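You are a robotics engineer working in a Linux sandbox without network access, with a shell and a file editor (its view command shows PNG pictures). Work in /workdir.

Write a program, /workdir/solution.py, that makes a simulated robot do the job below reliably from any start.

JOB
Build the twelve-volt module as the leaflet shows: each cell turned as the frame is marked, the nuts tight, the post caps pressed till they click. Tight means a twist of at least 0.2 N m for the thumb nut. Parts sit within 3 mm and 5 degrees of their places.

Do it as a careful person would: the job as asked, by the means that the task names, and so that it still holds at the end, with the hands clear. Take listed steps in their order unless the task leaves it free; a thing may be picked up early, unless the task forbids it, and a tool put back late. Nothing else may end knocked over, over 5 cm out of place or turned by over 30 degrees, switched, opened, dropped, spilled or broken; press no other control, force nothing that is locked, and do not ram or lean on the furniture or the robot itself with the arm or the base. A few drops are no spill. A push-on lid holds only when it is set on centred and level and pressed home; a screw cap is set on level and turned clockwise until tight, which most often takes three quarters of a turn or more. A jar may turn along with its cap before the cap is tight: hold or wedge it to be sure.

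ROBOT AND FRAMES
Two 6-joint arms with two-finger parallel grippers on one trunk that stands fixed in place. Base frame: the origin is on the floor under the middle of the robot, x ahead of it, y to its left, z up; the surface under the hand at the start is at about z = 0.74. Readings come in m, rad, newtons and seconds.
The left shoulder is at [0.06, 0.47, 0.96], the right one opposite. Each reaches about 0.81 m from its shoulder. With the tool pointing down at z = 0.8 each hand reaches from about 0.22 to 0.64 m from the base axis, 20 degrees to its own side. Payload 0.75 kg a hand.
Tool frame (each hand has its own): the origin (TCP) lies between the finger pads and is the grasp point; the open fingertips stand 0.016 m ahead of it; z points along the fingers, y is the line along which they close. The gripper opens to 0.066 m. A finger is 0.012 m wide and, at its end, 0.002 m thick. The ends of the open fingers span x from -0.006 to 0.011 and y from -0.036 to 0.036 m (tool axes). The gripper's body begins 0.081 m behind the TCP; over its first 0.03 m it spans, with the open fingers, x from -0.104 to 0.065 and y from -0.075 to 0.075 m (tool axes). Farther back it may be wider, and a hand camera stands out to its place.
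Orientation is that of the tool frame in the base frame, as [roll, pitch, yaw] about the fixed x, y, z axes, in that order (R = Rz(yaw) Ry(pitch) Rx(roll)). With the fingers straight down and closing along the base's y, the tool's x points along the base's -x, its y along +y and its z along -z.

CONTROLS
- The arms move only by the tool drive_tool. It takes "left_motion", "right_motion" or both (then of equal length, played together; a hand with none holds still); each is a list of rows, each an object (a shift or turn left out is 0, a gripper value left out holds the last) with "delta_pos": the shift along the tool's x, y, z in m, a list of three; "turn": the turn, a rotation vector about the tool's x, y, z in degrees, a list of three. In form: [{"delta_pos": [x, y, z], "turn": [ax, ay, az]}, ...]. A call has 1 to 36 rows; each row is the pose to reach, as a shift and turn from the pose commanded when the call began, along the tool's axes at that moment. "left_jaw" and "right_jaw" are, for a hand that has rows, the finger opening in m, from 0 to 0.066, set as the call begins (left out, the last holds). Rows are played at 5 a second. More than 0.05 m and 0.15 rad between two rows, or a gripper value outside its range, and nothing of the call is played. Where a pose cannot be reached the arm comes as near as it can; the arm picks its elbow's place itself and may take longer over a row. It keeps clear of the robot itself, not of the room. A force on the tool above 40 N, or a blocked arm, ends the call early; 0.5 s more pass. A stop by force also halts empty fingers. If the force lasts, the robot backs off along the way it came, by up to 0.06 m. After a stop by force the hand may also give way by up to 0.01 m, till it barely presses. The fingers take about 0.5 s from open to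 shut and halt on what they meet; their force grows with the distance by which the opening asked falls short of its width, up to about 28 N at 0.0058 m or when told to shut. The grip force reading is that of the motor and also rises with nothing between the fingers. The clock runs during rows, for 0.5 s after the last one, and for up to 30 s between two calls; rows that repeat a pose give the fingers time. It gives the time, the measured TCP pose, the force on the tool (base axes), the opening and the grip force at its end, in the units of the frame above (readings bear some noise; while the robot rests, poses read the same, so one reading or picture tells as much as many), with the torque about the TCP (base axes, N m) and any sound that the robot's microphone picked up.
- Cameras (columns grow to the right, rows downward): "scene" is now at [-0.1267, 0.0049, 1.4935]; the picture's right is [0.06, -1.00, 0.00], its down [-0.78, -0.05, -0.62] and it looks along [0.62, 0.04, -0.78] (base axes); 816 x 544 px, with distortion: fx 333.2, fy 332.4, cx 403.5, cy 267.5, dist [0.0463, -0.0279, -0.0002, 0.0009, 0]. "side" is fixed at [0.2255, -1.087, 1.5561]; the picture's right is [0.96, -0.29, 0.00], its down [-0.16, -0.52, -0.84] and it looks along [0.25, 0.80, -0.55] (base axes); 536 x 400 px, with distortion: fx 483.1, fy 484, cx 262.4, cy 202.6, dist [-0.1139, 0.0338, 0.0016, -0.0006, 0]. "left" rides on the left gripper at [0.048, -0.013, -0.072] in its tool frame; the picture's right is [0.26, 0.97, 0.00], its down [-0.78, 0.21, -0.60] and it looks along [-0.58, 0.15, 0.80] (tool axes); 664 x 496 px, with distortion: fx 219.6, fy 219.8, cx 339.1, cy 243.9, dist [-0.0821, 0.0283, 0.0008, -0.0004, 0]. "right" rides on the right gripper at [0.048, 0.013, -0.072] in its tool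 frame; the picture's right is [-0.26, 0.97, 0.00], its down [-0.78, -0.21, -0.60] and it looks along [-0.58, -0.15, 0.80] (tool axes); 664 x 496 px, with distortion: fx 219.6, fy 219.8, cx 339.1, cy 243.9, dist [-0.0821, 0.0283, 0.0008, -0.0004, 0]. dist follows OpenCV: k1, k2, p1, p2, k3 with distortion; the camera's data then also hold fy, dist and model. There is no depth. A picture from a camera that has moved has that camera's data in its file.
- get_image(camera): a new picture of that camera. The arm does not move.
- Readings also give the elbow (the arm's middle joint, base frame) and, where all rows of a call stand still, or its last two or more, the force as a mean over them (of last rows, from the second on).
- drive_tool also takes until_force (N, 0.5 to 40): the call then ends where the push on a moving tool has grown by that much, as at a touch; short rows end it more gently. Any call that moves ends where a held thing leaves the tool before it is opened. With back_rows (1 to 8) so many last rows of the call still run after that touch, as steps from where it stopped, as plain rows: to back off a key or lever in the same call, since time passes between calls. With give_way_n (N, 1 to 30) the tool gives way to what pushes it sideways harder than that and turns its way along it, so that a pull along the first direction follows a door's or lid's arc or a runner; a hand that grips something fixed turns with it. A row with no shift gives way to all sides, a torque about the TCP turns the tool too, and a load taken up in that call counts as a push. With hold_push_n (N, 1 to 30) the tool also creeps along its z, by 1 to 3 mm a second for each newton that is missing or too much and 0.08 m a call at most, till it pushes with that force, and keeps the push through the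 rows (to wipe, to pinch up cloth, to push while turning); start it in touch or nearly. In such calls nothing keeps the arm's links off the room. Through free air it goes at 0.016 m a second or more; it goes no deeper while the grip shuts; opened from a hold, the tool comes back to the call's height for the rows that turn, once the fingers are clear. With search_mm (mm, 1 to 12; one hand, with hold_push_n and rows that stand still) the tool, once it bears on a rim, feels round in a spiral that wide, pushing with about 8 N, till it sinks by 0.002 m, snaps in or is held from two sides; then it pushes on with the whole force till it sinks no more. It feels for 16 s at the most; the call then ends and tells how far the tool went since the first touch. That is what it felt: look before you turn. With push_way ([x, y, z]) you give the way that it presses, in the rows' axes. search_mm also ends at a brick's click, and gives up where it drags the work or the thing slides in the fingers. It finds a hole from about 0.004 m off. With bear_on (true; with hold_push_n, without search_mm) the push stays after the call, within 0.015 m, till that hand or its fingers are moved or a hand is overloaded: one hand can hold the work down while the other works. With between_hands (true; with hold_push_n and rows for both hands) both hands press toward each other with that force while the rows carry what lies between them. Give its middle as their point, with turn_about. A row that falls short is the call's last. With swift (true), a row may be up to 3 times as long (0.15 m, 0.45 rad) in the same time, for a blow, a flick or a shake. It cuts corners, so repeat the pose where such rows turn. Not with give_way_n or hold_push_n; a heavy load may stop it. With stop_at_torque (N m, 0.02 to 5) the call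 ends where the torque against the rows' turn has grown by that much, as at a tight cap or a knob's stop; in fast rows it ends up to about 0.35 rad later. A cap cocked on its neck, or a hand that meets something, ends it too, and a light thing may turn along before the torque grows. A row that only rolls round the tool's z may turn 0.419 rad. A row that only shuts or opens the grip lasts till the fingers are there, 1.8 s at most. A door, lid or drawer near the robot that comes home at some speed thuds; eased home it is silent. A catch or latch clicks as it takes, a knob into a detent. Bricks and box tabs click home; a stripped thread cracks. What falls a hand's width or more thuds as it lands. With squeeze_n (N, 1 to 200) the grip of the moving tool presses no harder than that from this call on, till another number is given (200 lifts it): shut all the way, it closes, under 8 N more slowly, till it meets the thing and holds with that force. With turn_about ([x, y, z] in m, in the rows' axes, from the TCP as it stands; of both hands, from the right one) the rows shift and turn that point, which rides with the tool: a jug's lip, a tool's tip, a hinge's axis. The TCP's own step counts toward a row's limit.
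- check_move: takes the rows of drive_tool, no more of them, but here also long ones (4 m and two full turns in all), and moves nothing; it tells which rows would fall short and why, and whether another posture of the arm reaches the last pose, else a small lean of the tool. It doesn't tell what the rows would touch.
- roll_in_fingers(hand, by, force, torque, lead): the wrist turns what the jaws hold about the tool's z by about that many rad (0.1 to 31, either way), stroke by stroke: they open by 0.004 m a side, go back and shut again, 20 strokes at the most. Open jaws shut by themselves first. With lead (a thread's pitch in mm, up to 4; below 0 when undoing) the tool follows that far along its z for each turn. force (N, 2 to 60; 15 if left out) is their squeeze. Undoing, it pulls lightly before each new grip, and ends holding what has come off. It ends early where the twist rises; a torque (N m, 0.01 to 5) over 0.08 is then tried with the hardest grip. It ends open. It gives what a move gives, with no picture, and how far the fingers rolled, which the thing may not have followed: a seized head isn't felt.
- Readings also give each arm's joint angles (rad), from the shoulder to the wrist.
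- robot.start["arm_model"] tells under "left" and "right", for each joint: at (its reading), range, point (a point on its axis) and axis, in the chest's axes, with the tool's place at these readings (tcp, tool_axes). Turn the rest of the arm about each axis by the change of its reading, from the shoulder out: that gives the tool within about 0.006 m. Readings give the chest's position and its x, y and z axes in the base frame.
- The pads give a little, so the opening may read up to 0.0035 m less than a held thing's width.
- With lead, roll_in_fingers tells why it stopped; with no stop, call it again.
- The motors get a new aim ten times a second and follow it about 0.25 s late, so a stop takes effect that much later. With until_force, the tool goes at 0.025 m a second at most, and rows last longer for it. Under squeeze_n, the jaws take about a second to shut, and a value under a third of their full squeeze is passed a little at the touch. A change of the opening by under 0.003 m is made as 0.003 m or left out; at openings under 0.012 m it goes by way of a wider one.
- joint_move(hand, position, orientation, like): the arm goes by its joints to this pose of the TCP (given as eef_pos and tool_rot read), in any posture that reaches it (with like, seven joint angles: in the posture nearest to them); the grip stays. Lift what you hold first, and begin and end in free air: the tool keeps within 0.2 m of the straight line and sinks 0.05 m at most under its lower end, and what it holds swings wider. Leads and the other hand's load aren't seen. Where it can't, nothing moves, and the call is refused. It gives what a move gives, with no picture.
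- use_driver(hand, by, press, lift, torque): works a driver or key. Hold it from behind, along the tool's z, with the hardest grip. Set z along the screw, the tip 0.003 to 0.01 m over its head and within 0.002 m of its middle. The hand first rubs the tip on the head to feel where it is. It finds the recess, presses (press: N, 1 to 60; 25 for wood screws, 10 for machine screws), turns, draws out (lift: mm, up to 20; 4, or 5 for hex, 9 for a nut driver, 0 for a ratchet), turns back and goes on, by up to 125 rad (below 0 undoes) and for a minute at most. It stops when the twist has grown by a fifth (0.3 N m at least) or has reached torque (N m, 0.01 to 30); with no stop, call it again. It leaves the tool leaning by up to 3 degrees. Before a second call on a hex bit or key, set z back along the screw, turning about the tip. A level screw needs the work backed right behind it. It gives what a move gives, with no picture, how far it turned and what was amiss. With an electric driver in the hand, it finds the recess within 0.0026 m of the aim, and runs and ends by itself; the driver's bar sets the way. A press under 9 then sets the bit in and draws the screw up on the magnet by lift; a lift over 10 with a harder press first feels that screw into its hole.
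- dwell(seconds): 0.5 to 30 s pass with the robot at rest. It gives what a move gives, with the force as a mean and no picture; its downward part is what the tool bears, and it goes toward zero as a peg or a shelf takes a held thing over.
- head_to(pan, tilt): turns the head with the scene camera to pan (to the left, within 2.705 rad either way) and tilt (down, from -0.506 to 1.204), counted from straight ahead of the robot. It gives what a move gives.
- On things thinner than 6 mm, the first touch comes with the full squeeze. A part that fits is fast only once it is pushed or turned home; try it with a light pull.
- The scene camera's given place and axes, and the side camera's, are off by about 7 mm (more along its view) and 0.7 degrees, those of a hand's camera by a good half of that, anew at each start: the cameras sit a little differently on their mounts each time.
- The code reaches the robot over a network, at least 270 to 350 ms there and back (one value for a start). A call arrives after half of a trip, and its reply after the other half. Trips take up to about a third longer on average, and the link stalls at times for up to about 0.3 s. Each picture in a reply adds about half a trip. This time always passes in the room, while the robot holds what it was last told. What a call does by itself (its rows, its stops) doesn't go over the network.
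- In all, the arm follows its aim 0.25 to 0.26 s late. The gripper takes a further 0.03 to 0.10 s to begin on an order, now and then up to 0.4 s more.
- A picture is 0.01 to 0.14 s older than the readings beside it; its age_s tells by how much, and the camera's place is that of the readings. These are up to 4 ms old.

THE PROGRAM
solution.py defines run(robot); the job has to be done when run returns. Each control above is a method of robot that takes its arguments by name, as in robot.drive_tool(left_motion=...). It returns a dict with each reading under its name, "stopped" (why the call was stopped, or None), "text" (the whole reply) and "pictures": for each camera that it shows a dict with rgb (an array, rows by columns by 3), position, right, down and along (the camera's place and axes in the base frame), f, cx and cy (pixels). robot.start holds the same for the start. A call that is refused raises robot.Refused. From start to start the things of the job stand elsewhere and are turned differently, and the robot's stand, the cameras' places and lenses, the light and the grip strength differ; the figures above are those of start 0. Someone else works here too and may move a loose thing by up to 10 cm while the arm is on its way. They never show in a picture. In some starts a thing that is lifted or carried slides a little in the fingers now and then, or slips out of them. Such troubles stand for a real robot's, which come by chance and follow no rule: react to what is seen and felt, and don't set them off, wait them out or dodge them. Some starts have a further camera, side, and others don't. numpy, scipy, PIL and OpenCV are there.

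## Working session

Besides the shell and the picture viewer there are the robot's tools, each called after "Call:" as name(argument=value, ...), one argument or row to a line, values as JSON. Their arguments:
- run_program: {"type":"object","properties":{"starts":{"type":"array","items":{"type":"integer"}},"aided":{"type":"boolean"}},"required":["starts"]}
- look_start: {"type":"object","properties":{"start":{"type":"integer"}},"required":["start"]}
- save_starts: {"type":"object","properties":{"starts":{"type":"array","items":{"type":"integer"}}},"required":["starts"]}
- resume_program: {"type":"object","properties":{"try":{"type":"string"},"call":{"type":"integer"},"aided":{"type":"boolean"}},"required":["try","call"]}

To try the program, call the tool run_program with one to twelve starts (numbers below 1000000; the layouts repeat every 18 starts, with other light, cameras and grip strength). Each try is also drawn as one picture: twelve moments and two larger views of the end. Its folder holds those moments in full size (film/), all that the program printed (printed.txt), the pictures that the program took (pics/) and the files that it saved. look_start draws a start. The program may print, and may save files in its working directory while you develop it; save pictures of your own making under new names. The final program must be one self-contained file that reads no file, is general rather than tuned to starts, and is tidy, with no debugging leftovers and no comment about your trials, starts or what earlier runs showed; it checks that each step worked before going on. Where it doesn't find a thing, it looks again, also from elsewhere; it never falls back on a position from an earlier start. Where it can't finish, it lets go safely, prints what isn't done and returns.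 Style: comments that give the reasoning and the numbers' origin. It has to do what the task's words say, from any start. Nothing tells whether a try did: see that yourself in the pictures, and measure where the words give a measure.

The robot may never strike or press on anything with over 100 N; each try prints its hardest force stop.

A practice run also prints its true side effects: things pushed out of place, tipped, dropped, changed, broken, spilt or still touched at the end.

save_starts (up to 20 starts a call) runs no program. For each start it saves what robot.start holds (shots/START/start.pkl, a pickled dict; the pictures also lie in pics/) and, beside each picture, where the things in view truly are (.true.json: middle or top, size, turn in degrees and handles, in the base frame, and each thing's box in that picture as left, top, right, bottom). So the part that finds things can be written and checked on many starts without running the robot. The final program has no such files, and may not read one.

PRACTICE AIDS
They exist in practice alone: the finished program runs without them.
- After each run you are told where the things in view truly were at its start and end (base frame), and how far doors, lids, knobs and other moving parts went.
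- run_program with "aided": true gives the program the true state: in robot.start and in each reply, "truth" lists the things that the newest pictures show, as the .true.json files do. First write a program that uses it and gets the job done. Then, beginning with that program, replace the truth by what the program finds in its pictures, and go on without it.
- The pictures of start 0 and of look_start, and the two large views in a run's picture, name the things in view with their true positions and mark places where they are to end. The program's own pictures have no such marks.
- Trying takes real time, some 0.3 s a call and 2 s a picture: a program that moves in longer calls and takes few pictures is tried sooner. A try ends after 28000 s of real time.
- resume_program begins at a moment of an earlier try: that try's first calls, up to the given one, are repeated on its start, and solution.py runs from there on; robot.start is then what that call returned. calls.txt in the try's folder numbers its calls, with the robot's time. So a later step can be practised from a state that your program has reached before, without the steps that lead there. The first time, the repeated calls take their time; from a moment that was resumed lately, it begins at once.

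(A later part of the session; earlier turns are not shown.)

```bash
cd /workdir; cat src/d_search.py src/e_arm.py
```

```text
# ------------------------------------------------------------------ spotting parts by colour

def tones(rgb):
    """Log brightness and two shares of colour, which shadows leave nearly alone."""
    o = opponent(rgb)
    level = o[..., :1] + 15
    return np.concatenate([np.log(level), o[..., 1:] / level], -1)


def colour_table():
    """For each material and each colour (5 bits a channel): how well they agree, 0 to 1."""
    seen = tones(np.indices((32, 32, 32)).reshape(3, -1).T * 8 + 4)
    table = []
    for top, side in tones(list(COLOURS.values())):
        shade = np.clip(seen[:, 0], min(top[0], side[0]), max(top[0], side[0]))
        hue = (top[1:] + side[1:]) / 2
        strength = norm(hue)
        off = seen[:, 1:] - hue
        # Blur and glare wash a colour out, so its strength varies more than its hue.
        along = off @ hue / max(strength, 1e-6)
        miss = (((seen[:, 0] - shade) / .25) ** 2 + (along / (.09 + .25 * strength)) ** 2
                + ((off ** 2).sum(1) - along ** 2) / (.09 + .08 * strength) ** 2)
        table.append(np.exp(-.5 * miss))
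    return np.float32(table)


AGREEMENT = colour_table()


def colour_codes(view):
    """Each pixel's place in AGREEMENT, after the mat has set brightness and colour cast."""
    if view.codes is None:
        sparse = view.rgb[::5, ::5].reshape(-1, 3)
        _, red, blue = tones(sparse).T
        mat = sparse[(red < -.2) & (red > -.8) & (np.abs(blue) < .2)]
        gain = (85, 148, 118) / np.median(mat, 0) if len(mat) > 200 else 1
        level = np.minimum(view.rgb * np.float32(gain / 8), 31).astype(np.int32)
        view.codes = level[..., 0] << 10 | level[..., 1] << 5 | level[..., 2]
    return view.codes


def resemblance(view, shape, R, places, floor='mat'):
    """For each place: how well the colours there agree with the part, turned by R, 0 to 1.

    The floor's colour is expected round the part, unless floor is None.
    """
    codes, scores = colour_codes(view), np.zeros(len(places))
    x, y, z = ((view.eye - places) @ R - (shape.low + shape.high) / 2).T
    aspects = np.c_[np.round(np.arctan2(y, x) / DEG / 20) * 20,
                    np.round(np.arctan2(z, np.hypot(x, y)) / DEG / 15) * 15]
    for aspect in np.unique(aspects, axis=0):
        these = (aspects == aspect).all(1)
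        total = weights = 0
        for points, weight, what in shape.patches(*aspect):
            if what is None and floor is None:
                continue
            uv = view.project(places[these, None] + points @ R.T)
            k = np.clip(np.round(uv), 0, view.size - 1).astype(int)
            agree = AGREEMENT[MATERIAL[floor] if what is None else what, codes[k[..., 1], k[..., 0]]]
            # A point that can't be seen counts neither for the part nor much against it. The
            # mean is geometric, so that every colour has to be there, the small ones too.
            total += weight * np.log(np.where(view.shows(uv), agree, 0.3).mean(1) + 0.02)
            weights += weight
        scores[these] = np.exp(total / weights) - 0.02
    return scores


def spot(view, shape, near, radius, yaw=0.0, swing=np.pi, count=3, floor='mat', area=None):
    """The likeliest (score, pose) of the part, standing as high as near and within radius."""
    material, point = MATERIAL[shape.key[0]], np.array(shape.key[1]) * MM
    v, u = np.nonzero((AGREEMENT[material, colour_codes(view)] > 0.3) & (view.hidden == 0))
    seeds = view.on_plane(np.c_[u, v], near[2] + point[2])
    seeds = seeds[norm(seeds[:, :2] - near[:2]) < radius + norm(point[:2])]
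    if area is not None:
        seeds = seeds[depth_in(area, seeds) > 0]
    seeds = seeds[np.unique(np.round(seeds[:, :2] / (0.7 * shape.spacing)), axis=0, return_index=True)[1]]
    step = max(6 * DEG, 2 * shape.spacing / (shape.high - shape.low).max())
    reach = int(min(swing, shape.period / 2) / step + 0.5)
    found = []
    for angle in yaw + step * np.arange(-reach, reach + 1):
        R = rot_z(angle)
        places = seeds - R @ point
        places = places[norm(places[:, :2] - near[:2]) < radius]
        found.append(np.c_[resemblance(view, shape, R, places, floor), places, np.full(len(places), angle)])
    found, best = np.concatenate(found), []
    while len(found) and len(best) < count:
        score, *place = found[found[:, 0].argmax()]
        best.append((score, upright(*place)))
        found = found[norm(found[:, 1:3] - place[:2]) > 0.8 * (shape.high - shape.low)[:2].min()]
    return best


def mat_area(view):
    """The bench's mat as a convex polygon: rows of outward normal and offset."""
    green = np.uint8(AGREEMENT[MATERIAL['mat'], colour_codes(view)] > 0.3)
    labels, _ = ndimage.label(cv2.morphologyEx(green, cv2.MORPH_OPEN, np.ones((3, 3), np.uint8)))
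    v, u = np.nonzero(labels)
    points = view.on_plane(np.c_[u, v], TABLE)[:, :2]
    # The neighbours' benches have mats too: ours fills the view in front of the robot.
    ahead = norm(points - (0.5, 0)) < 0.3
    if ahead.sum() < 500:
        raise Setback('the bench is not in view')
    ours = labels[v, u] == np.bincount(labels[v, u][ahead]).argmax()
    return ConvexHull(points[ours & (norm(points) < 1.2)]).equations


def depth_in(area, points):
    return -(points[..., :2] @ area[:, :2].T + area[:, 2]).max(-1)


# ------------------------------------------------------------------ the arms

# Lengths and ranges are those of the robot's arm model, less a margin for the joints' play.
# The joints: waist, shoulder, elbow, forearm roll, wrist pitch, tool roll. A wrist pitch near
# zero is left out, since the two rolls line up there.
SHOULDERS = {'left': (0.06, 0.47, 0.96), 'right': (0.06, -0.47, 0.96)}
UPPER_ARM, FOREARM, HAND = np.array([0.0595, 0, 0.3]), 0.3, 0.1998
LOWEST = np.array([-2.0, -1.2, 0.3, -2.0, 0.3, -2.95])
HIGHEST = np.array([2.0, 1.2, 2.7, 2.0, 2.12, 2.95])
REACH = 0.598               # from shoulder to wrist; 0.606 is the straight arm
DOWN = np.diag([-1., 1, -1])


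def hand_pose(p, yaw=0.0, lean=(0, 0, 0)):
    """Fingers down and closing along y, then turned by yaw, then leant by a rotation vector."""
    return pose(rot(lean) @ rot_z(yaw) @ DOWN, p)


def lean_of(T):
    axis = np.cross([0, 0, -1], T[:3, 2])
    return axis / np.sinc(np.arccos(np.clip(-T[2, 2], -1, 1)) / np.pi)


class Arm:
    """Kinematics and motion. Poses are true ones, as far as the joints' offsets are known."""

    def __init__(self, robot, name):
        self.robot, self.name, self.shoulder = robot, name, np.array(SHOULDERS[name])
        self.offsets = np.zeros(6)          # true joint angles less their readings
        # What it holds, by which grasp, and how that sat in the hand when the jaws shut.
        self.held = self.grasp = self.gripped = self.partner = None
        self.clicked = False
        self.note(robot.start)
        self.lose_track()
        self.told_mount = inv(self.tool) @ told_pose(robot.start['pictures'][name])
        self.mount = self.told_mount

    def chain(self, q):
        """The tool's pose, and a point on and the direction of each joint's axis."""
        upper = rot_z(q[0]) @ rot_y(q[1])
        fore = upper @ rot_y(q[2]) @ rot_z(q[3])
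        R = fore @ rot_y(q[4]) @ rot_z(q[5])
        elbow = self.shoulder + upper @ UPPER_ARM
        wrist = elbow + FOREARM * fore[:, 2]
        return (pose(R, wrist + HAND * R[:, 2]),
                np.array([self.shoulder, self.shoulder, elbow, wrist, wrist, wrist]),
                np.array([[0, 0, 1], upper[:, 1], upper[:, 1], fore[:, 2], fore[:, 1], R[:, 2]]))

    def forward(self, q):
        return self.chain(q)[0]

    def wrist(self, T):
        return T[:3, 3] - HAND * T[:3, 2] - self.shoulder

    def inverse(self, T):
        """Joint angles for a pose, with the elbow up."""
        w, upper = self.wrist(T), norm(UPPER_ARM)
        crank = np.arctan2(UPPER_ARM[0], UPPER_ARM[2])
        bend = np.arccos(np.clip((w @ w - upper ** 2 - FOREARM ** 2) / (2 * upper * FOREARM), -1, 1))
        waist = np.arctan2(w[1], w[0])
        shoulder = (np.arctan2(norm(w[:2]), w[2]) - crank
                    - np.arctan2(FOREARM * np.sin(bend), upper + FOREARM * np.cos(bend)))
        M = (rot_z(waist) @ rot_y(shoulder + bend + crank)).T @ T[:3, :3]
        return np.array([waist, shoulder, bend + crank, np.arctan2(M[1, 2], M[0, 2]),
                         np.arccos(np.clip(M[2, 2], -1, 1)), np.arctan2(M[2, 1], -M[2, 0])])

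    def readings_for(self, T):
        q = self.inverse(T) - self.offsets
        return np.r_[q[:5], wrap(q[5])]

    def reaches(self, T, spare=0.0):
        if norm(self.wrist(T)) > REACH - spare:
            return False
        q = self.readings_for(T)
        return ((q > LOWEST + spare) & (q < HIGHEST - spare)).all()

    def leant_into_reach(self, T):
        """T, leant about the TCP just enough to bring the wrist within reach."""
        if norm(self.wrist(T)) <= REACH:
            return T
        out = T[:3, 3] - self.shoulder
        allowed = np.arccos(min(1, (out @ out + HAND ** 2 - REACH ** 2) / (2 * HAND * norm(out))))
        axis = np.cross(T[:3, 2], out)
        excess = np.arccos(T[:3, 2] @ out / norm(out)) - allowed
        return nudged(T, np.r_[0, 0, 0, axis / norm(axis) * excess])

    def sway(self, point):
        """How a pose at this point, riding on the tool, changes with each joint (6 x 6)."""
        _, points, axes = self.chain(self.angles + self.offsets)
        return np.c_[np.cross(axes, point - points), axes].T

    @property
    def tool(self):
        return self.forward(self.angles + self.offsets)

    @property
    def laden(self):
        """Only the cells weigh enough to matter."""
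        return self.held is not None and 'cell' in self.held.kind

    @property
    def holding(self):
        """Whether the thing that it took is still between the fingers."""
        return self.held is not None and abs(self.width - self.grasp.width) < 6 * MM

    def load(self):
        """What the hand holds, as a list of (shape, pose)."""
        return [(self.held.shape, self.tool @ self.held.local)] if self.held else []

    def note(self, reply):
        R = Rotation.from_euler('xyz', reply[self.name + '_tool_rot']).as_matrix()
        self.angles = self.inverse(pose(R, reply[self.name + '_eef_pos']))
        self.width, self.posture = reply[self.name + '_width'], reply[self.name + '_joint angles']
        self.clicked |= any(sound in str(reply.get('heard')) for sound in ('snap', 'click'))
        return reply

    def lose_track(self):
        """The robot has set the command itself: about where the hand is, less its sag."""
        self.aim, self.adrift = self.angles - 0.75 * self.play(self.angles).mean(0), True

    def regain_track(self):
        """In free air: makes the command known again, since all rows count from it."""
        if self.adrift:
            self.jump(self.forward(self.aim + self.offsets))

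    def play(self, q):
        """Reading less command of each joint after it has risen (row 0) and fallen (row 1).

        Sag and friction grow with a joint's load: with the hand's lever on it, and with a cell's
        weight. The factors (mrad, and mrad per metre) are fitted to the joints' readings.
        """
        T, points, _ = self.chain(q)
        out = np.array([np.cos(q[0]), np.sin(q[0]), 0])
        shoulder, elbow = (T[:3, 3] - HAND / 2 * T[:3, 2] - points[1:3]) @ out
        rising = [-2.4, (26 + 20 * self.laden) * shoulder - 8, (9 * self.laden - 7) * elbow, -2.6, -3.3, -3.2]
        falling = [2.4, (74 + 37 * self.laden) * shoulder + 8, (12 * self.laden + 51) * elbow, 2.6, 4.7, 3.2]
        return 1e-3 * np.array([rising, falling])

    def unwound_yaw(self, T):
        """The tool's yaw, counted so that a turn between two of them stays in the roll's range."""
        q = self.readings_for(T)
        return q[0] - q[5] + wrap(yaw_of(rot(-lean_of(T)) @ T[:3, :3] @ DOWN) - q[0] + q[5])

    def line(self, A, B, pace, ease=False):
        """Poses on the straight way from A to B, pace apart; with ease, closer at the end."""
        a, b = (np.r_[T[:3, 3], self.unwound_yaw(T), lean_of(T)] for T in (A, B))
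        n = int(max(norm((b - a)[:3]) / pace, norm((b - a)[3:]) / 0.135)) + 1
        steps = np.arange(1., n + 1)
        if ease:
            steps = np.r_[steps[:-1], n - 0.25, n]
        return [self.leant_into_reach(hand_pose(c[:3], c[3], c[4:]))
                for c in a + np.outer(steps / n, b - a)]

    def drive(self, aims, jaw=None, **options):
        """Commands these joint angles in turn, in as many rows and calls as the limits ask."""
        steps = [self.aim]
        for aim in aims:
            d = difference(self.forward(aim), self.forward(steps[-1]))
            # A nearly straight arm has to go slowly: its joints' drag would read as a force
            # along it, great enough to stop the call.
            stride = (min(aim[2], steps[-1][2]) - 0.2) * np.array([0.02, 0.04] if self.laden else [0.07, 0.07])
            n = int(max(norm(d[:3]) / 0.048, norm(d[3:]) / 0.147, *np.abs(aim - steps[-1])[1:3] / stride)) + 1
            steps += list(np.linspace(steps[-1], aim, n + 1)[1:])
        for first in range(1, len(steps), 36):
            reply = self.send(steps[first:first + 36], jaw, **options)
            if reply['stopped']:
                break
        return reply

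    def send(self, aims, jaw=None, **options):
        """One call, with a row for each of these sets of joint angles."""
        back = inv(self.forward(self.aim))
        rows = [{'delta_pos': M[:3, 3].round(7).tolist(), 'turn': (rotvec(M[:3, :3]) / DEG).round(5).tolist()}
                for M in (back @ self.forward(aim) for aim in aims)]
        if jaw is not None:
            options[self.name + '_jaw'] = float(np.clip(jaw, 0, 0.066))
        reply = self.note(self.robot.drive_tool(**{self.name + '_motion': rows}, **options))
        self.aim = aims[-1]
        if reply['stopped'] or 'hold_push_n' in options:
            self.lose_track()
        if reply['stopped']:
            self.partner.note(reply)
            self.partner.lose_track()
        return reply

    def roll(self, angle, step=0.41, jaw=None, **options):
        """Turns the last joint alone to this angle, after two rows' time for the jaws."""
        angles = np.linspace(self.aim[5], angle, int(abs(angle - self.aim[5]) / step) + 2)
        angles = angles[1:] if jaw is None else np.r_[angles[0], angles]
        return self.send([np.r_[self.aim[:5], a] for a in angles], jaw, **options)

    def follow(self, goals, pace=0.04, **options):
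        """Goes through the goals, with each joint's command ahead of it by its play."""
        aims, aim, anchor, way, start = [], self.aim, self.angles, np.zeros(6), self.tool
        pace = min(pace, 0.02) if self.laden else pace
        for goal in goals:
            for k, T in enumerate(self.line(start, goal, pace, ease=goal is goals[-1])):
                q = self.readings_for(T)
                moved = np.abs(q - anchor) > 1e-3
                way = np.where(moved, np.sign(q - anchor), way)
                aim = np.where(way == 0, aim, q - np.where(way > 0, *self.play(q)))
                # Take up the slack first, or the joints would not set off together.
                slack = np.where(way == 0, aim, aim - (q - anchor))
                if k == 0 and np.abs(slack - (aims[-1] if aims else self.aim)).max() > 0.01:
                    aims.append(slack)
                aims.append(aim)
                anchor = np.where(moved, q, anchor)
            start = goal
        reply = self.drive(aims, **options)
        LOG.append(dict(what='follow', arm=self.name, q=self.angles, aim=self.aim, want=q, way=way, adrift=self.adrift, held=self.held and self.held.kind, call=CALLS[0]))  # DEV
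        return reply

    def move(self, *goals, within=None, **options):
        """A free move, repeated while the TCP ends farther than within from the last goal.

        Each call ends about 0.7 mm off along each axis, at random.
        """
        for _ in range(5):
            stopped = self.follow(goals, **options)['stopped']
            if stopped:
                raise Setback(f'the {self.name} arm stopped: {stopped}')
            miss = difference(self.leant_into_reach(goals[-1]), self.tool)
            if within is None or max(norm(miss[:3]), 0.06 * norm(miss[3:])) < within:
                return
            goals = goals[-1:]

    def jump(self, T):
        """A move by joints, in free air."""
        aim = self.readings_for(T)
        goal = self.forward(aim)
        self.note(self.robot.joint_move(
            hand=self.name, position=goal[:3, 3].tolist(), like=[float(a) for a in self.posture],
            orientation=Rotation.from_matrix(goal[:3, :3]).as_euler('xyz').tolist()))
        self.aim, self.adrift = aim, False

    def relax(self):
        """Commands the pose where the hand is, so that it no longer presses or pulls."""
        self.drive([self.angles - self.play(self.angles).mean(0)])

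    def jaws(self, width, **options):
        return self.drive([self.aim] * 2, jaw=width, **options)

    def look(self):
        picture = self.robot.get_image(camera=self.name)['pictures'][self.name]
        self.angles = self.inverse(told_pose(picture) @ inv(self.told_mount))
        view = View(picture, self.tool @ self.mount)
        view.hide_fingers(self.tool, self.width)
        LOG.append(dict(what='look', arm=self.name, camera=view.camera, tool=self.tool, width=self.width, q=self.angles, call=CALLS[0]))  # DEV
        return view

    def calibrate_camera(self):
        """Finds how the camera sits on the hand from the fingertips' edges at three openings."""
        # The task gives the camera's errors: some 4 mm and 0.4 degrees.
        fit = Fit(np.eye(4), np.diag(np.repeat([4 * MM, 0.4 * DEG], 3) ** 2))
        for width, spans in ((0.066, (24, 12, 5, 2)), (0.045, (5, 2)), (0.024, (5, 2))):
            if abs(self.width - width) > MM:
                self.jaws(width)
            view = self.look()
            view.camera, view.hidden[:] = self.told_mount, 0
            fingers = [(SHAPES['finger -'], upright(0, -self.width / 2, 0)),
                       (SHAPES['finger +'], upright(0, self.width / 2, 0))]
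            fit = refine(view, fit.T, fingers, fit.covariance, spans=spans)
            say('fingers', self.name, fit.support, fit.T[:3, 3] / MM)  # DEV
            if fit.support < 0.5:
                raise Setback('the fingertips do not show clearly')
        self.mount = inv(fit.T) @ self.told_mount
```

```bash
cd /workdir; cat src/f_bench.py
```

```text
# ------------------------------------------------------------------ what stands where

CELLS = ('cell', 'red-post cell', 'black-post cell')
KIT = {'red-post cell': 1, 'black-post cell': 1, 'cell': 2, 'link': 3, 'nut': 6,
       'red cap': 1, 'black cap': 1}
TRAY_FLOOR = 4 * MM
MIDDLE = np.array([0.5, 0, TABLE])


class Thing:
    def __init__(self, kind, T, floor='mat'):
        self.kind, self.T, self.floor = kind, T, floor
        self.local = None       # its pose in the hand that holds it, or on the frame
        self.turned = 0.0       # how far a nut has been run down, in rad

    @property
    def shape(self):
        return SHAPES[self.kind]

    @property
    def place(self):
        return self.T[:3, 3]

    @property
    def level(self):
        """Its pose without the tilt that a single picture leaves uncertain."""
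        return upright(*self.place, yaw_of(self.T))

    def gap(self, points, enough):
        return self.shape.gap(apply(inv(self.T), points), enough)


def rate(view, kind, T, floor, parts=None):
    """A score up to 1.2 for a part of this kind near T in the head's picture, and that part."""
    shape = SHAPES[kind]
    parts = parts or [(shape, np.eye(4))]
    if kind == 'cell':
        # Its colours leave a cell's pose more uncertain than the edges can pull in.
        T = jostle(view, T, parts, 16 * MM, 16 * DEG)
    fit = refine(view, T, parts, [4 * MM, 4 * MM, 0.1 * MM, 1e-3, 1e-3, 0.1], floor=floor, spans=(3, 2))
    colour = resemblance(view, shape, fit.T[:3, :3], fit.T[None, :3, 3], floor)[0]
    return colour * (fit.support + 0.2), Thing(kind, fit.T, floor)


def kind_of_cell(view, T):
    """The kind whose colours agree best with the picture where either post would stand."""
    points = [(x + 5.5 * MM * np.cos(a), 5.5 * MM * np.sin(a), z) for x in (-STUD_X, STUD_X)
              for a in np.arange(8) * 45 * DEG for z in np.linspace(PAD_TOP + 2 * MM, POST_TOP - 2 * MM, 5)]
    uv = view.project(apply(T, points))
    u, v = np.int32(np.round(uv[view.shows(uv)])).T
    rays, seen = view.rays(np.c_[u, v]), colour_codes(view)[v, u]
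    return max(CELLS, key=lambda kind: AGREEMENT[cast([(SHAPES[kind], T)], view.eye, rays)[1], seen].sum())


class Bench:
    """The things on the bench and the two arms, and the looking that keeps both up to date."""

    def __init__(self, robot):
        self.robot = robot
        self.left, self.right = self.arms = Arm(robot, 'left'), Arm(robot, 'right')
        self.left.partner, self.right.partner = self.right, self.left
        self.frame = self.tray = self.area = self.landmark = None
        self.loose, self.fitted = [], []
        self.ghosts = []        # (kind, place) of what was sighted from afar, but not from close by
        self.head_error = np.eye(4)
        # Covariance of both arms' joint offsets and of the frame's x, y and yaw. The offsets
        # are those that put the fingers some millimetres and 2 to 6 degrees off, as is told.
        self.belief = np.diag(np.r_[np.tile([.02, .008, .008, .04, .025, .04], 2), 0, 0, 0] ** 2)

    def things(self, *but):
        return [thing for thing in [self.frame, self.tray] + self.fitted + self.loose
                if thing and thing not in but]

    def bodies(self, *but):
        return [(thing.shape, thing.T) for thing in self.things(*but)]

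    def set_frame(self, T):
        self.frame.T = T
        for thing in self.fitted:
            thing.T = T @ thing.local

    def module(self):
        return [(SHAPES['frame'], np.eye(4))] + [(thing.shape, thing.local) for thing in self.fitted]

    def stock(self, kind):
        return [thing for thing in self.loose if thing.kind == kind]

    # ---- all that a picture shows

    def gather(self, view, kind, count, near=MIDDLE, radius=0.7, floor='mat'):
        """Up to count things of this kind round near, in places that nothing known takes up."""
        near = np.r_[near[:2], TABLE + TRAY_FLOOR * (floor == 'tray')]
        spotted = spot(view, SHAPES[kind], near, radius, count=2 * count + 2, floor=floor,
                       area=self.area) if count > 0 else []
        parts, found = self.module() if kind == 'frame' else None, []
        for score, thing in sorted((rate(view, kind, T, floor, parts) for _, T in spotted), key=lambda pair: -pair[0]):
            thing.kind = kind_of_cell(view, thing.T) if kind == 'cell' else kind
            core = apply(thing.T, 0.7 * thing.shape.cage + 0.15 * (thing.shape.low + thing.shape.high))
            free = all(other.gap(core, MM) > 0 for other in found + self.things())
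            ghost = any(what == thing.kind and norm(place - thing.place) < 0.02 for what, place in self.ghosts)
            say('   seen', thing.kind, score, thing.place * 1e3, free, ghost)  # DEV
            if score > 0.25 and (kind == 'frame' or free and not ghost) and len(found) < count:
                found.append(thing)
        return found

    def take_stock(self, view, kind, near=MIDDLE, radius=0.7):
        """Adds those missing parts of this kind that the picture shows to the loose ones."""
        kinds = CELLS if kind in CELLS else (kind,)

        def missing():
            known = self.fitted + self.loose + [arm.held for arm in self.arms if arm.held]
            return sum(KIT[each] for each in kinds) - sum(thing.kind in kinds for thing in known)

        if kind == 'nut' and self.tray:
            self.loose += self.gather(view, kind, missing(), self.tray.place, 0.09, 'tray')
        self.loose += self.gather(view, kinds[0], missing(), near, radius)

    # ---- from the head

    def head_view(self):
        picture = self.robot.get_image(camera='scene')['pictures']['scene']
        view = View(picture, self.head_error @ told_pose(picture))
        LOG.append(dict(what='scene', camera=view.camera, call=CALLS[0]))  # DEV
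        return view

    def survey(self):
        """Finds the frame, the tray and all loose parts anew."""
        view = self.head_view()
        self.area, self.tray, self.loose = mat_area(view), None, []
        for frame in self.gather(view, 'frame', 1):
            self.frame = self.frame or frame
            self.set_frame(frame.T)
        self.tray = next(iter(self.gather(view, 'tray', 1)), None)
        for kind in ('cell', 'link', 'red cap', 'black cap', 'nut'):
            self.take_stock(view, kind)
        if len(self.loose + self.fitted) != 15: say('NOTE survey', {kind: len(self.stock(kind)) for kind in KIT if self.stock(kind)})  # DEV

    def calibrate_head(self):
        """Sets the head's camera right by the frame, which the hands have placed much better."""
        view, known = self.head_view(), upright(*self.frame.place[:2], TABLE, yaw_of(self.frame.T))
        sway = np.eye(6)
        sway[:3, 3:] = np.cross(np.eye(3), known[:3, 3] - view.eye).T
        # The task gives the camera's errors: some 7 mm and 0.7 degrees, or 5 cm at worst on the bench.
        doubt = sway @ np.diag(np.repeat([7 * MM, 0.7 * DEG], 3) ** 2) @ sway.T
        for seen in self.gather(view, 'frame', 1, known[:3, 3], 0.05):
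            fit = refine(view, seen.T, self.module(), doubt, spans=(3, 2, 2), prior=known)
            say('head', fit.support, difference(known, fit.T) * [1e3, 1e3, 1e3, 57, 57, 57])  # DEV
            if fit.support > 0.6 and norm(difference(known, fit.T)[3:]) < 4 * DEG:
                self.head_error = known @ inv(fit.T) @ self.head_error
                return
        raise Setback('the head does not see the frame where the hands did')

    # ---- from the hands

    def joints_of(self, arm):
        first = 6 * self.arms.index(arm)
        return slice(first, first + 6)

    def doubt(self, arm, T, across, turn):
        """Covariance of where a thing that stands at about T appears to this hand's camera."""
        J, joints = arm.sway(T[:3, 3]), self.joints_of(arm)
        own = np.array([across, across, 1.5 * MM, 0.5 * DEG, 0.5 * DEG, turn])
        return J @ self.belief[joints, joints] @ J.T + np.diag(own ** 2)

    def learn_offsets(self, arm, fit):
        """Kalman step: the frame stands level on the bench, and still unless it was moved."""
        H = np.zeros((6, 15))
        H[:, self.joints_of(arm)] = -arm.sway(fit.T[:3, 3])
        H[[0, 1, 5], [12, 13, 14]] = 1
        # What constant offsets leave unexplained: the joints give a little under load.
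        noise = fit.covariance + np.diag(np.repeat([1.2 * MM, 0.3 * DEG], 3) ** 2)
        for _ in range(2):
            if self.landmark is None:
                self.landmark = upright(*fit.T[:2, 3], TABLE, yaw_of(fit.T))
                self.belief[12:], self.belief[:, 12:] = 0, 0
                self.belief[12:, 12:] = np.diag([0.1, 0.1, 0.5]) ** 2
            miss = difference(fit.T, self.landmark)
            weight = np.linalg.inv(H @ self.belief @ H.T + noise)
            say('   learn', arm.name, miss * [1e3, 1e3, 1e3, 57, 57, 57], miss @ weight @ miss)  # DEV
            if miss @ weight @ miss < 30:
                break
            self.landmark = None
        else:
            return fit.T
        gain = self.belief @ H.T @ weight
        step, before = gain @ miss, arm.tool
        self.belief -= gain @ H @ self.belief
        for each in self.arms:
            each.offsets = each.offsets + step[self.joints_of(each)]
        self.landmark = nudged(self.landmark, np.r_[step[12:14], 0, 0, 0, step[14]])
        return arm.tool @ inv(before) @ fit.T

    def search(self, arm, view, thing, parts, others):
        """The best fit of the thing: where it was last, then ever farther from there."""
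        def merit(fit):
            colour = resemblance(view, thing.shape, fit.T[:3, :3], fit.T[None, :3, 3], thing.floor)[0]
            return fit.support * max(colour, 0.01) ** 0.5 * (fit.count >= 20)

        level = upright(*thing.place[:2], TABLE + TRAY_FLOOR * (thing.floor == 'tray'), yaw_of(thing.T))
        best = refine(view, thing.T, parts, self.doubt(arm, level, 5 * MM, 3 * DEG), others,
                      thing.floor, spans=(8, 4, 2), prior=level)
        say('   direct', thing.kind, best.support, best.count, difference(best.T, thing.T) * [1e3, 1e3, 1e3, 57, 57, 57])  # DEV
        # Seen from close by, the parts' play on the frame costs it some of its edges.
        enough = 0.58 if len(parts) > 1 else 0.7
        # Whoever else works here may have moved it by 10 cm.
        for radius, swing in ((0.03, 15 * DEG), (0.14, np.pi)):
            if best.support > enough:
                break
            starts = [T for colour, T in spot(view, thing.shape, level[:3, 3], radius, yaw_of(level), swing, 4, thing.floor)
                      if colour > 0.1 and all(norm(other.place - T[:3, 3]) > 0.02 for other in self.loose if other is not thing)]
            if thing.kind in CELLS:
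                starts = [jostle(view, T, parts, 14 * MM, 12 * DEG, others) for T in [level] + starts]
            for T in starts:
                fit = refine(view, T, parts, self.doubt(arm, T, 6 * MM, 5 * DEG), others, thing.floor, spans=(12, 7, 4, 2))
                say('   spot', radius, merit(fit), fit.support, fit.count, difference(fit.T, thing.T) * [1e3, 1e3, 1e3, 57, 57, 57])  # DEV
                best = fit if merit(fit) > 1.1 * merit(best) else best
        LOG.append(dict(what='fit', kind=thing.kind, T=best.T, prior=thing.T, support=best.support, count=best.count, call=CALLS[0], parts=names(parts), others=names(others), floor=thing.floor))  # DEV
        if best.support < enough - 0.17 or best.count < 20:
            self.ghosts.append((thing.kind, thing.place))
            raise Setback(f'the {thing.kind} is not to be seen')
        return best

    def find(self, arm, view, thing):
        """Updates a loose thing's pose from a hand's picture; returns how far it changed."""
        before, taken_for = thing.place, thing.kind
        thing.T = self.search(arm, view, thing, [(thing.shape, np.eye(4))], self.bodies(thing)).T
        if thing.kind in CELLS:
            thing.kind = kind_of_cell(view, thing.T)
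        if thing.kind != taken_for:
            raise Moved(f'the {taken_for} turns out to be a {thing.kind}')
        return norm(thing.place - before)

    def find_frame(self, arm, view):
        """Updates the frame's pose from a hand's picture; returns how far it changed."""
        others = self.bodies(self.frame, *self.fitted) + arm.load()
        before = self.frame.place
        fit = self.search(arm, view, self.frame, self.module(), others)
        self.set_frame(self.learn_offsets(arm, fit) if fit.support > 0.7 and not arm.held else fit.T)
        view.camera = arm.tool @ arm.mount
        return norm(self.frame.place - before)

    def focus(self, arm, view, seat):
        """Fits the module to the cells under this seat alone: each has a millimetre's play."""
        cells = [thing for thing in self.fitted
                 if thing.kind in CELLS and abs(thing.local[1, 3] - seat[1, 3]) < 0.6 * PITCH]
        fit = refine(view, self.frame.T, [(cell.shape, cell.local) for cell in cells],
                     np.repeat([1.0 * MM, 0.2 * DEG], 3), self.bodies(*cells) + arm.load(), spans=(3, 2)) if cells else None
        if fit and fit.support > 0.6:
            say('   focus', fit.support, fit.count, (apply(fit.T, seat[:3, 3]) - apply(self.frame.T, seat[:3, 3])) * 1e3)  # DEV
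            self.set_frame(fit.T)

    def find_fitted(self, arm, view, thing):
        """The pose of a part on its seat or up to a nut's thread above it; None if it isn't there."""
        self.focus(arm, view, thing.local)
        spread = np.r_[MM, MM, 3 * MM, np.full(3, 1.5 * DEG)]
        fits = [refine(view, shifted(thing.T, [0, 0, lift]), [(thing.shape, np.eye(4))], spread, self.bodies(thing))
                for lift in (0, 4 * MM, 8 * MM)]
        best = max(fits, key=lambda fit: fit.support)
        LOG.append(dict(what='fit', kind=thing.kind, T=best.T, prior=thing.T, support=best.support, count=best.count, call=CALLS[0], parts=[(thing.kind, np.eye(4))], others=names(self.bodies(thing)), floor='mat'))  # DEV
        colour = resemblance(view, thing.shape, best.T[:3, :3], best.T[None, :3, 3], None)[0]
        say('   inspect', thing.kind, best.support, best.count, difference(best.T, thing.T) * [1e3, 1e3, 1e3, 57, 57, 57], colour)  # DEV
        # An empty seat has edges too, but not the part's colours.
        return best.T if best.support > 0.55 and best.support * colour > 0.2 else None

    def find_held(self, arm, view):
        """Updates how the held thing sits in the hand; returns whether the picture shows it."""
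        thing, tool = arm.held, arm.tool
        # The pads fix its y, roll and yaw; along them it can slide, and pitch about them.
        sway = np.kron(np.eye(2), tool[:3, :3])
        sway[:3, 3:] = np.cross(tool[:3, :3].T, tool[:3, :3] @ (thing.local[:3, 3] - PAD)).T
        doubt = sway @ np.diag(np.r_[2.5 * MM, 0.5 * MM, 2.5 * MM, 0.7 * DEG, 4 * DEG, 0.7 * DEG] ** 2) @ sway.T
        best = Fit(None)
        for slide, pitch in itertools.product((0, 7 * MM), np.array([0, 12, -12, 26, -26]) * DEG):
            start = tool @ pose(rot_y(pitch), PAD + [0, 0, slide]) @ pose(p=-PAD) @ thing.local
            fit = refine(view, start, [(thing.shape.crown, np.eye(4))], doubt, self.bodies(), spans=(12, 6, 3, 2),
                         prior=start if slide or pitch else tool @ arm.gripped)
            best = fit if fit.support > best.support + 0.05 else best
            if best.support > 0.7:
                break
        say('   held', thing.kind, best.support, best.count, best.support and difference(inv(tool) @ best.T, thing.local) * [1e3, 1e3, 1e3, 57, 57, 57])  # DEV
        LOG.append(dict(what='fit', kind=thing.kind, held=True, T=best.T, prior=tool @ thing.local, support=best.support, count=best.count, call=CALLS[0], parts=[(thing.kind, np.eye(4))], others=names(self.bodies()), floor='mat'))  # DEV
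        if best.support > 0.55:
            thing.local = inv(tool) @ best.T
        return best.support > 0.55
```

```bash
cd /workdir; cat src/g_handling.py
```

```text
# ------------------------------------------------------------------ taking and carrying

# Points on the hand, for keeping it clear of things. The body's box is the task's; the camera
# is taken as a cube of 24 mm round its place on either hand.
FINGER_POINTS = np.concatenate([edge_points(corners, spacing * MM) for corners, spacing in zip(FINGER, (5, 12, 12))])
FINGER_POINTS = FINGER_POINTS[np.unique(np.round(FINGER_POINTS / (2 * MM)), axis=0, return_index=True)[1]]
BODY_POINTS = MM * np.concatenate([
    edge_points(np.array(list(itertools.product((-104, 65), (-75, 75), (-81, -150))), float), 15),
    list(itertools.product(np.linspace(-104, 65, 10), np.linspace(-75, 75, 9), [-81])),
    list(itertools.product((36, 48, 60), (-25, -8, 8, 25), (-60, -72)))])
PAD = np.array([1.0, 0, 12]) * MM       # where the pads bear: the fingers toe in, so near the tips
WIDE = 0.066
LIFTING_REACH = 0.545       # from the shoulder; its motor stalls under a cell at about 0.6 m
NOTHING = np.zeros((0, 3))
HANDOVER = np.array([0.33, -0.02, TABLE])   # both hands reach this from above
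STORE = np.array([0.26, 0.55, TABLE])       # the near left corner: things are packed from there


def hand_points(width):
    finger = FINGER_POINTS + [0, width / 2, 0]
    return np.concatenate([finger, finger * [1, -1, 1], BODY_POINTS])


# For each kind: where the pads may bear (mm), the tool's yaws on it (degrees), the width there
# (mm), and a cost. A cell is taken 15 mm deep at most, as the finger has to fit the 12 mm gap
# to its neighbour in the frame. The frame is taken by its middle divider.
ROUND = range(0, 360, 15)
GRIPS = {
    'frame': [((7.45, 0, 30), (0,), 11.4, 0)]
    + [((-45.5, y, 36), (90, -90), 4, 60 + abs(y)) for y in (-64, -18, 18, 64)],
    'link': [((0, 0, 7), (90, -90), 19, 0), ((0, 0, 8), (0, 180), 16, 15)],
    'nut': [((0, 0, 13), ROUND, 24, 0)],
    **dict.fromkeys(('red cap', 'black cap'), [((0, 0, 15), ROUND, 22, 0)]),
    **dict.fromkeys(CELLS, [((x, 0, 71), (0, 180), 34, 2 * abs(x)) for x in (0, -12, 12, -24, 24)]),
}


class Grasp:
    """The tool's pose on a thing, the thing's width there, and the opening to come in with."""

    def __init__(self, local, width, cost):
        self.local, self.width, self.cost = local, width, cost
        self.opening = width + 16 * MM

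    def approach(self):
        """Points, on the thing's axes, that the open hand passes on its way in."""
        points = hand_points(self.opening)
        return np.concatenate([apply(backed(self.local, d), points) for d in (0, 0.02, 0.04, 0.06)])


@functools.lru_cache(maxsize=None)
def grasps_of(kind):
    """All ways to take this kind of thing: from above, or pitched about the closing line."""
    grasps = []
    for point, yaws, width, cost in GRIPS[kind]:
        for yaw, pitch in itertools.product(yaws, [0] + list(range(-60, 0, 10)) + list(range(10, 66, 5))):
            R = rot_z(yaw * DEG) @ rot_y(-pitch * DEG) @ DOWN
            T = pose(R, np.array(point) * MM - R @ PAD)
            # The tips stay 3 mm over the mat, or over a link's tabs.
            lowest = apply(T, FINGER[0])[:, 2].min() - (1.6 * MM if kind == 'link' and cost else 0)
            # Pitched backwards, the body's long side hangs low and the camera sees little.
            grasp = Grasp(shifted(T, [0, 0, max(0, 3 * MM - lowest)]), width * MM,
                          cost + abs(pitch) + 40 * (pitch < 0))
            if (apply(grasp.local, BODY_POINTS)[:, 2].min() > 0.012
                    and SHAPES[kind].gap(grasp.approach, 3 * MM) == 3 * MM):
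                grasps.append(grasp)
    return grasps


def from_above(grasp):
    """Whether a grasp is the plain upright one, with which a part can be fitted."""
    return grasp.cost == 0


def lifts(arm, kind, place, spare=0.0):
    """Whether the arm can lift this kind of thing there."""
    return kind not in CELLS or norm((place - arm.shoulder)[:2]) < LIFTING_REACH - spare


def bother(things):
    """The cost of clearing these things away, counted as millimetres of way."""
    return sum(300 if thing.kind in CELLS else 150 for thing in things)


def backed(T, distance):
    """T drawn back half along the fingers and half upwards."""
    way = [0, 0, 1] - T[:3, 2]
    return shifted(T, distance * way / norm(way))


def raised(T, height):
    return shifted(T, [0, 0, height])


class Handling(Bench):
    """Moves that keep clear of what is known to stand on the bench."""

    def in_way(self, points, margin, *but):
        """The things that come nearer than margin to these points."""
        low, high = points.min(0) - margin, points.max(0) + margin
        return [thing for thing in self.things(*but)
                if norm(thing.place - np.clip(thing.place, low, high)) < thing.shape.radius
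                and thing.gap(points, margin) < margin]

    def travel(self, arm, goal, **options):
        """Up, across and down, at the least height at which hand and load pass over everything."""
        if arm.adrift:
            arm.move(raised(arm.tool, 0.04), pace=0.02)
            arm.regain_track()
        start, points = arm.tool, hand_points(max(arm.width, options.get('jaw', 0)))
        if arm.held:
            points = np.r_[points, apply(arm.held.local, arm.held.shape.cage)]
        for height in np.arange(min(start[2, 3], goal[2, 3]), 1.1, 0.015):
            ends = [raised(T, max(0, height - T[2, 3])) for T in (start, goal)]
            way = (apply(T, points) for T in ends[:1] + arm.line(*ends, 0.015))
            if all(p[:, 2].min() > TABLE + 0.02 and not self.in_way(p, 0.02) for p in way):
                break
        corners = [end for end, T in zip(ends, (start, goal)) if end[2, 3] > T[2, 3] + 2 * MM]
        arm.move(*corners, goal, **options)

    def stand_aside(self, arm):
        """Out of the other arm's way."""
        side = np.sign(arm.shoulder[1])
        if side * arm.tool[1, 3] < 0.3:
            self.travel(arm, hand_pose((0.32, 0.34 * side, 0.94), -0.4 * side))

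    def park(self):
        """Both arms out of the head's view of the bench."""
        for arm in self.arms:
            goal = hand_pose((0.25, 0.55 * np.sign(arm.shoulder[1]), 1.05))
            if norm(goal[:3, 3] - arm.tool[:3, 3]) > 0.03:
                if arm.tool[2, 3] < 0.98:
                    arm.move(raised(arm.tool, 1.0 - arm.tool[2, 3]))
                arm.jump(goal)

    def look_for(self, kind):
        """Looks over the bench with the hands' cameras, unless a loose thing of this kind is known."""
        for x, y in itertools.product((0.33, 0.48), (0.15, -0.15, 0.42, -0.42)):
            if self.stock(kind):
                return
            arm = self.right if y < 0 else self.left
            self.stand_aside(arm.partner)
            self.travel(arm, arm.leant_into_reach(hand_pose((x, y, 0.96))), jaw=WIDE)
            # Farther from the middle of its view, the leaflet's drawings pass for parts.
            view, middle, radius = arm.look(), np.array([x + 0.08, y, TABLE]), 0.2
            # From the head, one kind of cell may have been taken for another.
            for cell in [thing for thing in self.loose if thing.kind in CELLS and norm(thing.place - middle) < radius]:
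                score, seen = rate(view, 'cell', cell.level, 'mat')
                if score > 0.4:
                    cell.T, cell.kind = seen.T, kind_of_cell(view, seen.T)
            self.take_stock(view, kind, middle, radius)
            say('NOTE looked for', kind, {kind: len(self.stock(kind)) for kind in KIT if self.stock(kind)})  # DEV
        if not self.stock(kind):
            self.ghosts = []
            raise Setback(f'no {kind} is to be seen')

    def grasp_options(self, arm, kind, T, spare=6 * MM):
        """(cost, grasp) for all grasps that the arm reaches on a thing at T, the best first."""
        rated = []
        for grasp in grasps_of(kind):
            tool = T @ grasp.local
            if arm.reaches(tool, spare):
                q = arm.readings_for(tool)
                rated.append((grasp.cost + 3 * abs(q[5]) + 5 * abs(q[3])
                              + 1e3 * max(0, norm(arm.wrist(tool)) - 0.58), grasp))
        return sorted(rated, key=lambda pair: pair[0])

    def plan_grasp(self, arm, thing, usable=lambda grasp: True, spare=6 * MM, T=None):
        """The best grasp with room for the open hand (were the thing at T), or None."""
        T = thing.level if T is None else T
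        for _, grasp in self.grasp_options(arm, thing.kind, T, spare):
            if usable(grasp) and not self.in_way(apply(T, grasp.approach), 5 * MM, thing, self.tray):
                return grasp
        return None

    def takeable(self, thing, T, spare=6 * MM):
        """The grasp with which the left hand could lift the thing upright at T, or None."""
        if lifts(self.left, thing.kind, T[:3, 3], spare):
            return self.plan_grasp(self.left, thing, from_above, spare, T)
        return None

    def grip(self, arm, thing, grasp, fine=False):
        """Looks, comes down on the thing and shuts the jaws on it."""
        find = self.find_frame if thing is self.frame else functools.partial(self.find, thing=thing)
        self.stand_aside(arm.partner)
        self.travel(arm, backed(thing.T @ grasp.local, 0.07), jaw=grasp.opening)
        for back, tolerance in ((0.035, 0.03), (0, 6 * MM)):
            change = find(arm, arm.look())
            if change > tolerance or not arm.reaches(thing.T @ grasp.local):
                raise Moved(f'the {thing.kind} stands elsewhere')
            arm.move(backed(thing.T @ grasp.local, back), pace=0.02,
                     within=None if back else (1.2 if fine else 2.5) * MM)
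        say('   at grasp', thing.kind, difference(arm.tool, thing.T @ grasp.local) * [1e3, 1e3, 1e3, 57, 57, 57])  # DEV
        reply = arm.jaws(0)
        say('   shut', arm.width, reply[arm.name + '_gripper_force'])  # DEV
        if not -4.5 * MM < arm.width - grasp.width < 2.5 * MM:
            self.let_go(arm, grasp.opening)
            raise Setback(f'the jaws missed the {thing.kind}')

    def take(self, arm, thing, grasp, fine=False):
        self.grip(arm, thing, grasp, fine)
        # The jaws centre it and line it up; along the pads it sits where it stood.
        thing.local = inv(grasp.local)
        thing.local[[0, 2], 3] = apply(inv(arm.tool), thing.place)[[0, 2]]
        self.loose.remove(thing)
        arm.held, arm.grasp, arm.gripped = thing, grasp, thing.local

    def let_go(self, arm, opening, back=0.04):
        arm.held = None
        arm.jaws(opening)
        arm.move(backed(arm.tool, back), pace=0.02)
        arm.regain_track()

    def places_for(self, thing, wish, margin):
        """Places on the mat where the left hand could lift the thing, the nearest to wish first."""
        places = np.array(list(itertools.product(np.arange(0.28, 0.6, 0.02), np.arange(-0.1, 0.72, 0.02), [TABLE])))
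        half = (thing.shape.high - thing.shape.low)[:2].min() / 2
        places = places[(norm(places - self.left.shoulder) < 0.62) & (depth_in(self.area, places) > half + margin)]
        return [place for place in places[np.argsort(norm(places - wish))]
                if lifts(self.left, thing.kind, place, 0.018)]

    def free_spot(self, arm, thing, grasp, keep_clear):
        """A pose on the mat where the arm can set the thing and the left hand take it upright."""
        wish = HANDOVER if arm is self.right else STORE
        for place in self.places_for(thing, wish, 0.018):
            # The left hand keeps the spot free where the right one hands things over.
            if (arm is self.left and norm(place - HANDOVER) < 0.14) or self.in_way(place[None], 0.04, thing):
                continue
            # Cells pack closest when they stand square.
            poses = [upright(*place, yaw * DEG) for yaw in range(0, 360, 90 if thing.kind in CELLS else 15)]
            poses = [T for T in poses if arm.reaches(T @ grasp.local, 0.012) and lifts(arm, thing.kind, place)]
            for T in sorted(poses, key=lambda T: np.abs(arm.readings_for(T @ grasp.local)[[3, 5]]).sum()):
                cage = apply(T, thing.shape.cage)
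                if (depth_in(self.area, cage).min() > 0.018 and not self.in_way(cage, 0.03, thing)
                        and (arm is self.right or Thing(thing.kind, T).gap(keep_clear, 0.03) == 0.03)
                        and not self.in_way(apply(T, grasp.approach), 0.012, thing)
                        and self.takeable(thing, T, 0.018)):
                    return T
        return None

    def set_down(self, arm, spot):
        self.travel(arm, raised(spot @ inv(arm.held.local), 0.022))
        self.find_held(arm, arm.look())
        # 2 mm beyond the mat, which the soft joints turn into a newton or so.
        arm.follow([raised(spot @ inv(arm.held.local), -2 * MM)], pace=0.012)
        say('   set down', arm.held.kind, difference(arm.tool @ arm.held.local, spot) * [1e3, 1e3, 1e3, 57, 57, 57])  # DEV
        self.leave(arm)

    def leave(self, arm):
        """Lets go of a thing that stands on the mat."""
        thing, T = arm.held, arm.tool @ arm.held.local
        thing.T, thing.floor = upright(*T[:2, 3], TABLE, yaw_of(T)), 'mat'
        self.loose.append(thing)
        arm.held = None
        if thing.kind in CELLS:
            # Without the cell's weight the same command would hold the hand a centimetre higher.
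            arm.relax()
        self.let_go(arm, arm.grasp.opening)

    def carry(self, arm, thing, grasp, spot):
        say('carry', thing.kind, arm.name, grasp.cost, thing.place * 1e3, '->', spot[:3, 3] * 1e3)  # DEV
        self.take(arm, thing, grasp)
        self.set_down(arm, spot)

    def draw(self, arm, thing, grasp, way):
        """Draws a cell along the mat, with about half of its weight on the hand."""
        say('draw', thing.kind, arm.name, grasp.cost, thing.place * 1e3, '->', way[-1][:3, 3] * 1e3)  # DEV
        self.take(arm, thing, grasp)
        sink = (way[0] @ grasp.local)[2, 3] - arm.tool[2, 3] + 5 * MM
        arm.follow([raised(T @ grasp.local, -sink) for T in way[1:]])
        say('   drawn', difference(arm.tool @ thing.local, way[-1]) * [1e3, 1e3, 1e3, 57, 57, 57])  # DEV
        self.leave(arm)

    # A move is (cost, points that it sweeps, a function that plans the rest and returns the
    # action or None). Costs count like the grasps': degrees of pitch, and millimetres of way.

    def carrying_moves(self, thing, keep_clear):
        def plan(arm, grasp):
            spot = self.free_spot(arm, thing, grasp, keep_clear)
            return None if spot is None else functools.partial(self.carry, arm, thing, grasp, spot)

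        options = [(cost + 100 * (arm is self.right), arm, grasp) for arm in self.arms
                   for cost, grasp in self.grasp_options(arm, thing.kind, thing.level)
                   if lifts(arm, thing.kind, thing.place, 6 * MM)]
        for cost, arm, grasp in sorted(options, key=lambda option: option[0]):
            yield cost, apply(thing.level, grasp.approach), functools.partial(plan, arm, grasp)

    def drawing_ways(self, thing, keep_clear):
        """(cost, poses, swept points) of ways into lifting reach: straight, or sideways first."""
        # The cell's foot, widened by the 7 mm that it strays from the line.
        foot = thing.shape.cage[thing.shape.cage[:, 2] < MM]
        foot = foot + 7 * MM * np.sign(foot) * [1, 1, 0]
        for place, turn in itertools.product(self.places_for(thing, thing.place, 0.05)[:80],
                                             np.array([0, 20, -20, 40, -40]) * DEG):
            for via in ([], [(thing.place[0], place[1], TABLE)]):
                points = polyline([np.r_[thing.place[:2], TABLE]] + via + [place], 0.02)
                way = [upright(*p, yaw) for p, yaw in zip(points, yaw_of(thing.T) + np.linspace(0, turn, len(points)))]
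                swept = np.concatenate([apply(T, foot) for T in way[1:]])
                blocking = self.in_way(swept, 5 * MM, thing)
                if all(other in self.loose for other in blocking):
                    cost = 1e3 * norm(np.diff(points, axis=0)).sum() + abs(turn) / DEG
                    cost += 100 * (Thing(thing.kind, way[-1]).gap(keep_clear, 0.012) < 0.012)
                    yield cost + bother(blocking), cost, way, swept

    def drawing_moves(self, thing, keep_clear):
        arm = self.left
        options = [grasp for _, grasp in self.grasp_options(arm, thing.kind, thing.level)[:16]]
        for _, cost, way, swept in sorted(self.drawing_ways(thing, keep_clear), key=lambda found: found[0]):
            # At the end of the way the hand has to take it anew, from above.
            regrasps = [grasp for grasp in grasps_of(thing.kind) if from_above(grasp) and arm.reaches(way[-1] @ grasp.local, 0.018)]
            fitting = (grasp for grasp in options if all(arm.reaches(T @ grasp.local, 6 * MM) for T in way[::-2]))
            for grasp in itertools.islice(fitting, 3 if regrasps else 0):
                hand = [apply(T, grasp.approach) for T in (way[0], way[-1])] + [apply(way[-1], regrasps[0].approach)]
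                hand += [apply(T @ grasp.local, hand_points(grasp.opening)) for T in way[1:-1]]
                yield (cost + grasp.cost, np.concatenate([swept] + hand),
                       lambda grasp=grasp, way=way: functools.partial(self.draw, arm, thing, grasp, way))

    def next_move(self, thing, keep_clear=NOTHING, waiting=()):
        """The next action towards having the thing takeable and clear of these points, or None.

        If other loose things are in the way, it is a move of one of them.
        """
        heavy = not any(lifts(arm, thing.kind, thing.place, 6 * MM) for arm in self.arms)
        rated = []
        for cost, swept, plan in (self.drawing_moves if heavy else self.carrying_moves)(thing, keep_clear):
            blocking = self.in_way(swept, 5 * MM, thing, self.tray)
            if all(other in self.loose and other not in waiting for other in blocking):
                rated.append((cost + bother(blocking), swept, plan, blocking))
                # The moves come with the cheap ones first, so the later ones are seldom better.
                if sum(not move[3] for move in rated) == 12 or len(rated) == 100:
                    break
        tried = []
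        for _, swept, plan, blocking in sorted(rated, key=lambda move: move[0]):
            if not blocking:
                action = plan()
            elif blocking[0] not in tried and len(waiting) < 3:
                tried.append(blocking[0])
                action = self.next_move(blocking[0], np.r_[keep_clear, swept], waiting + (thing,))
            else:
                continue
            if action:
                return action
        return None

    def bring_near(self, thing, keep_clear=NOTHING):
        action = self.next_move(thing, keep_clear)
        if not action:
            raise Setback(f'neither hand gets at the {thing.kind}')
        action()
```

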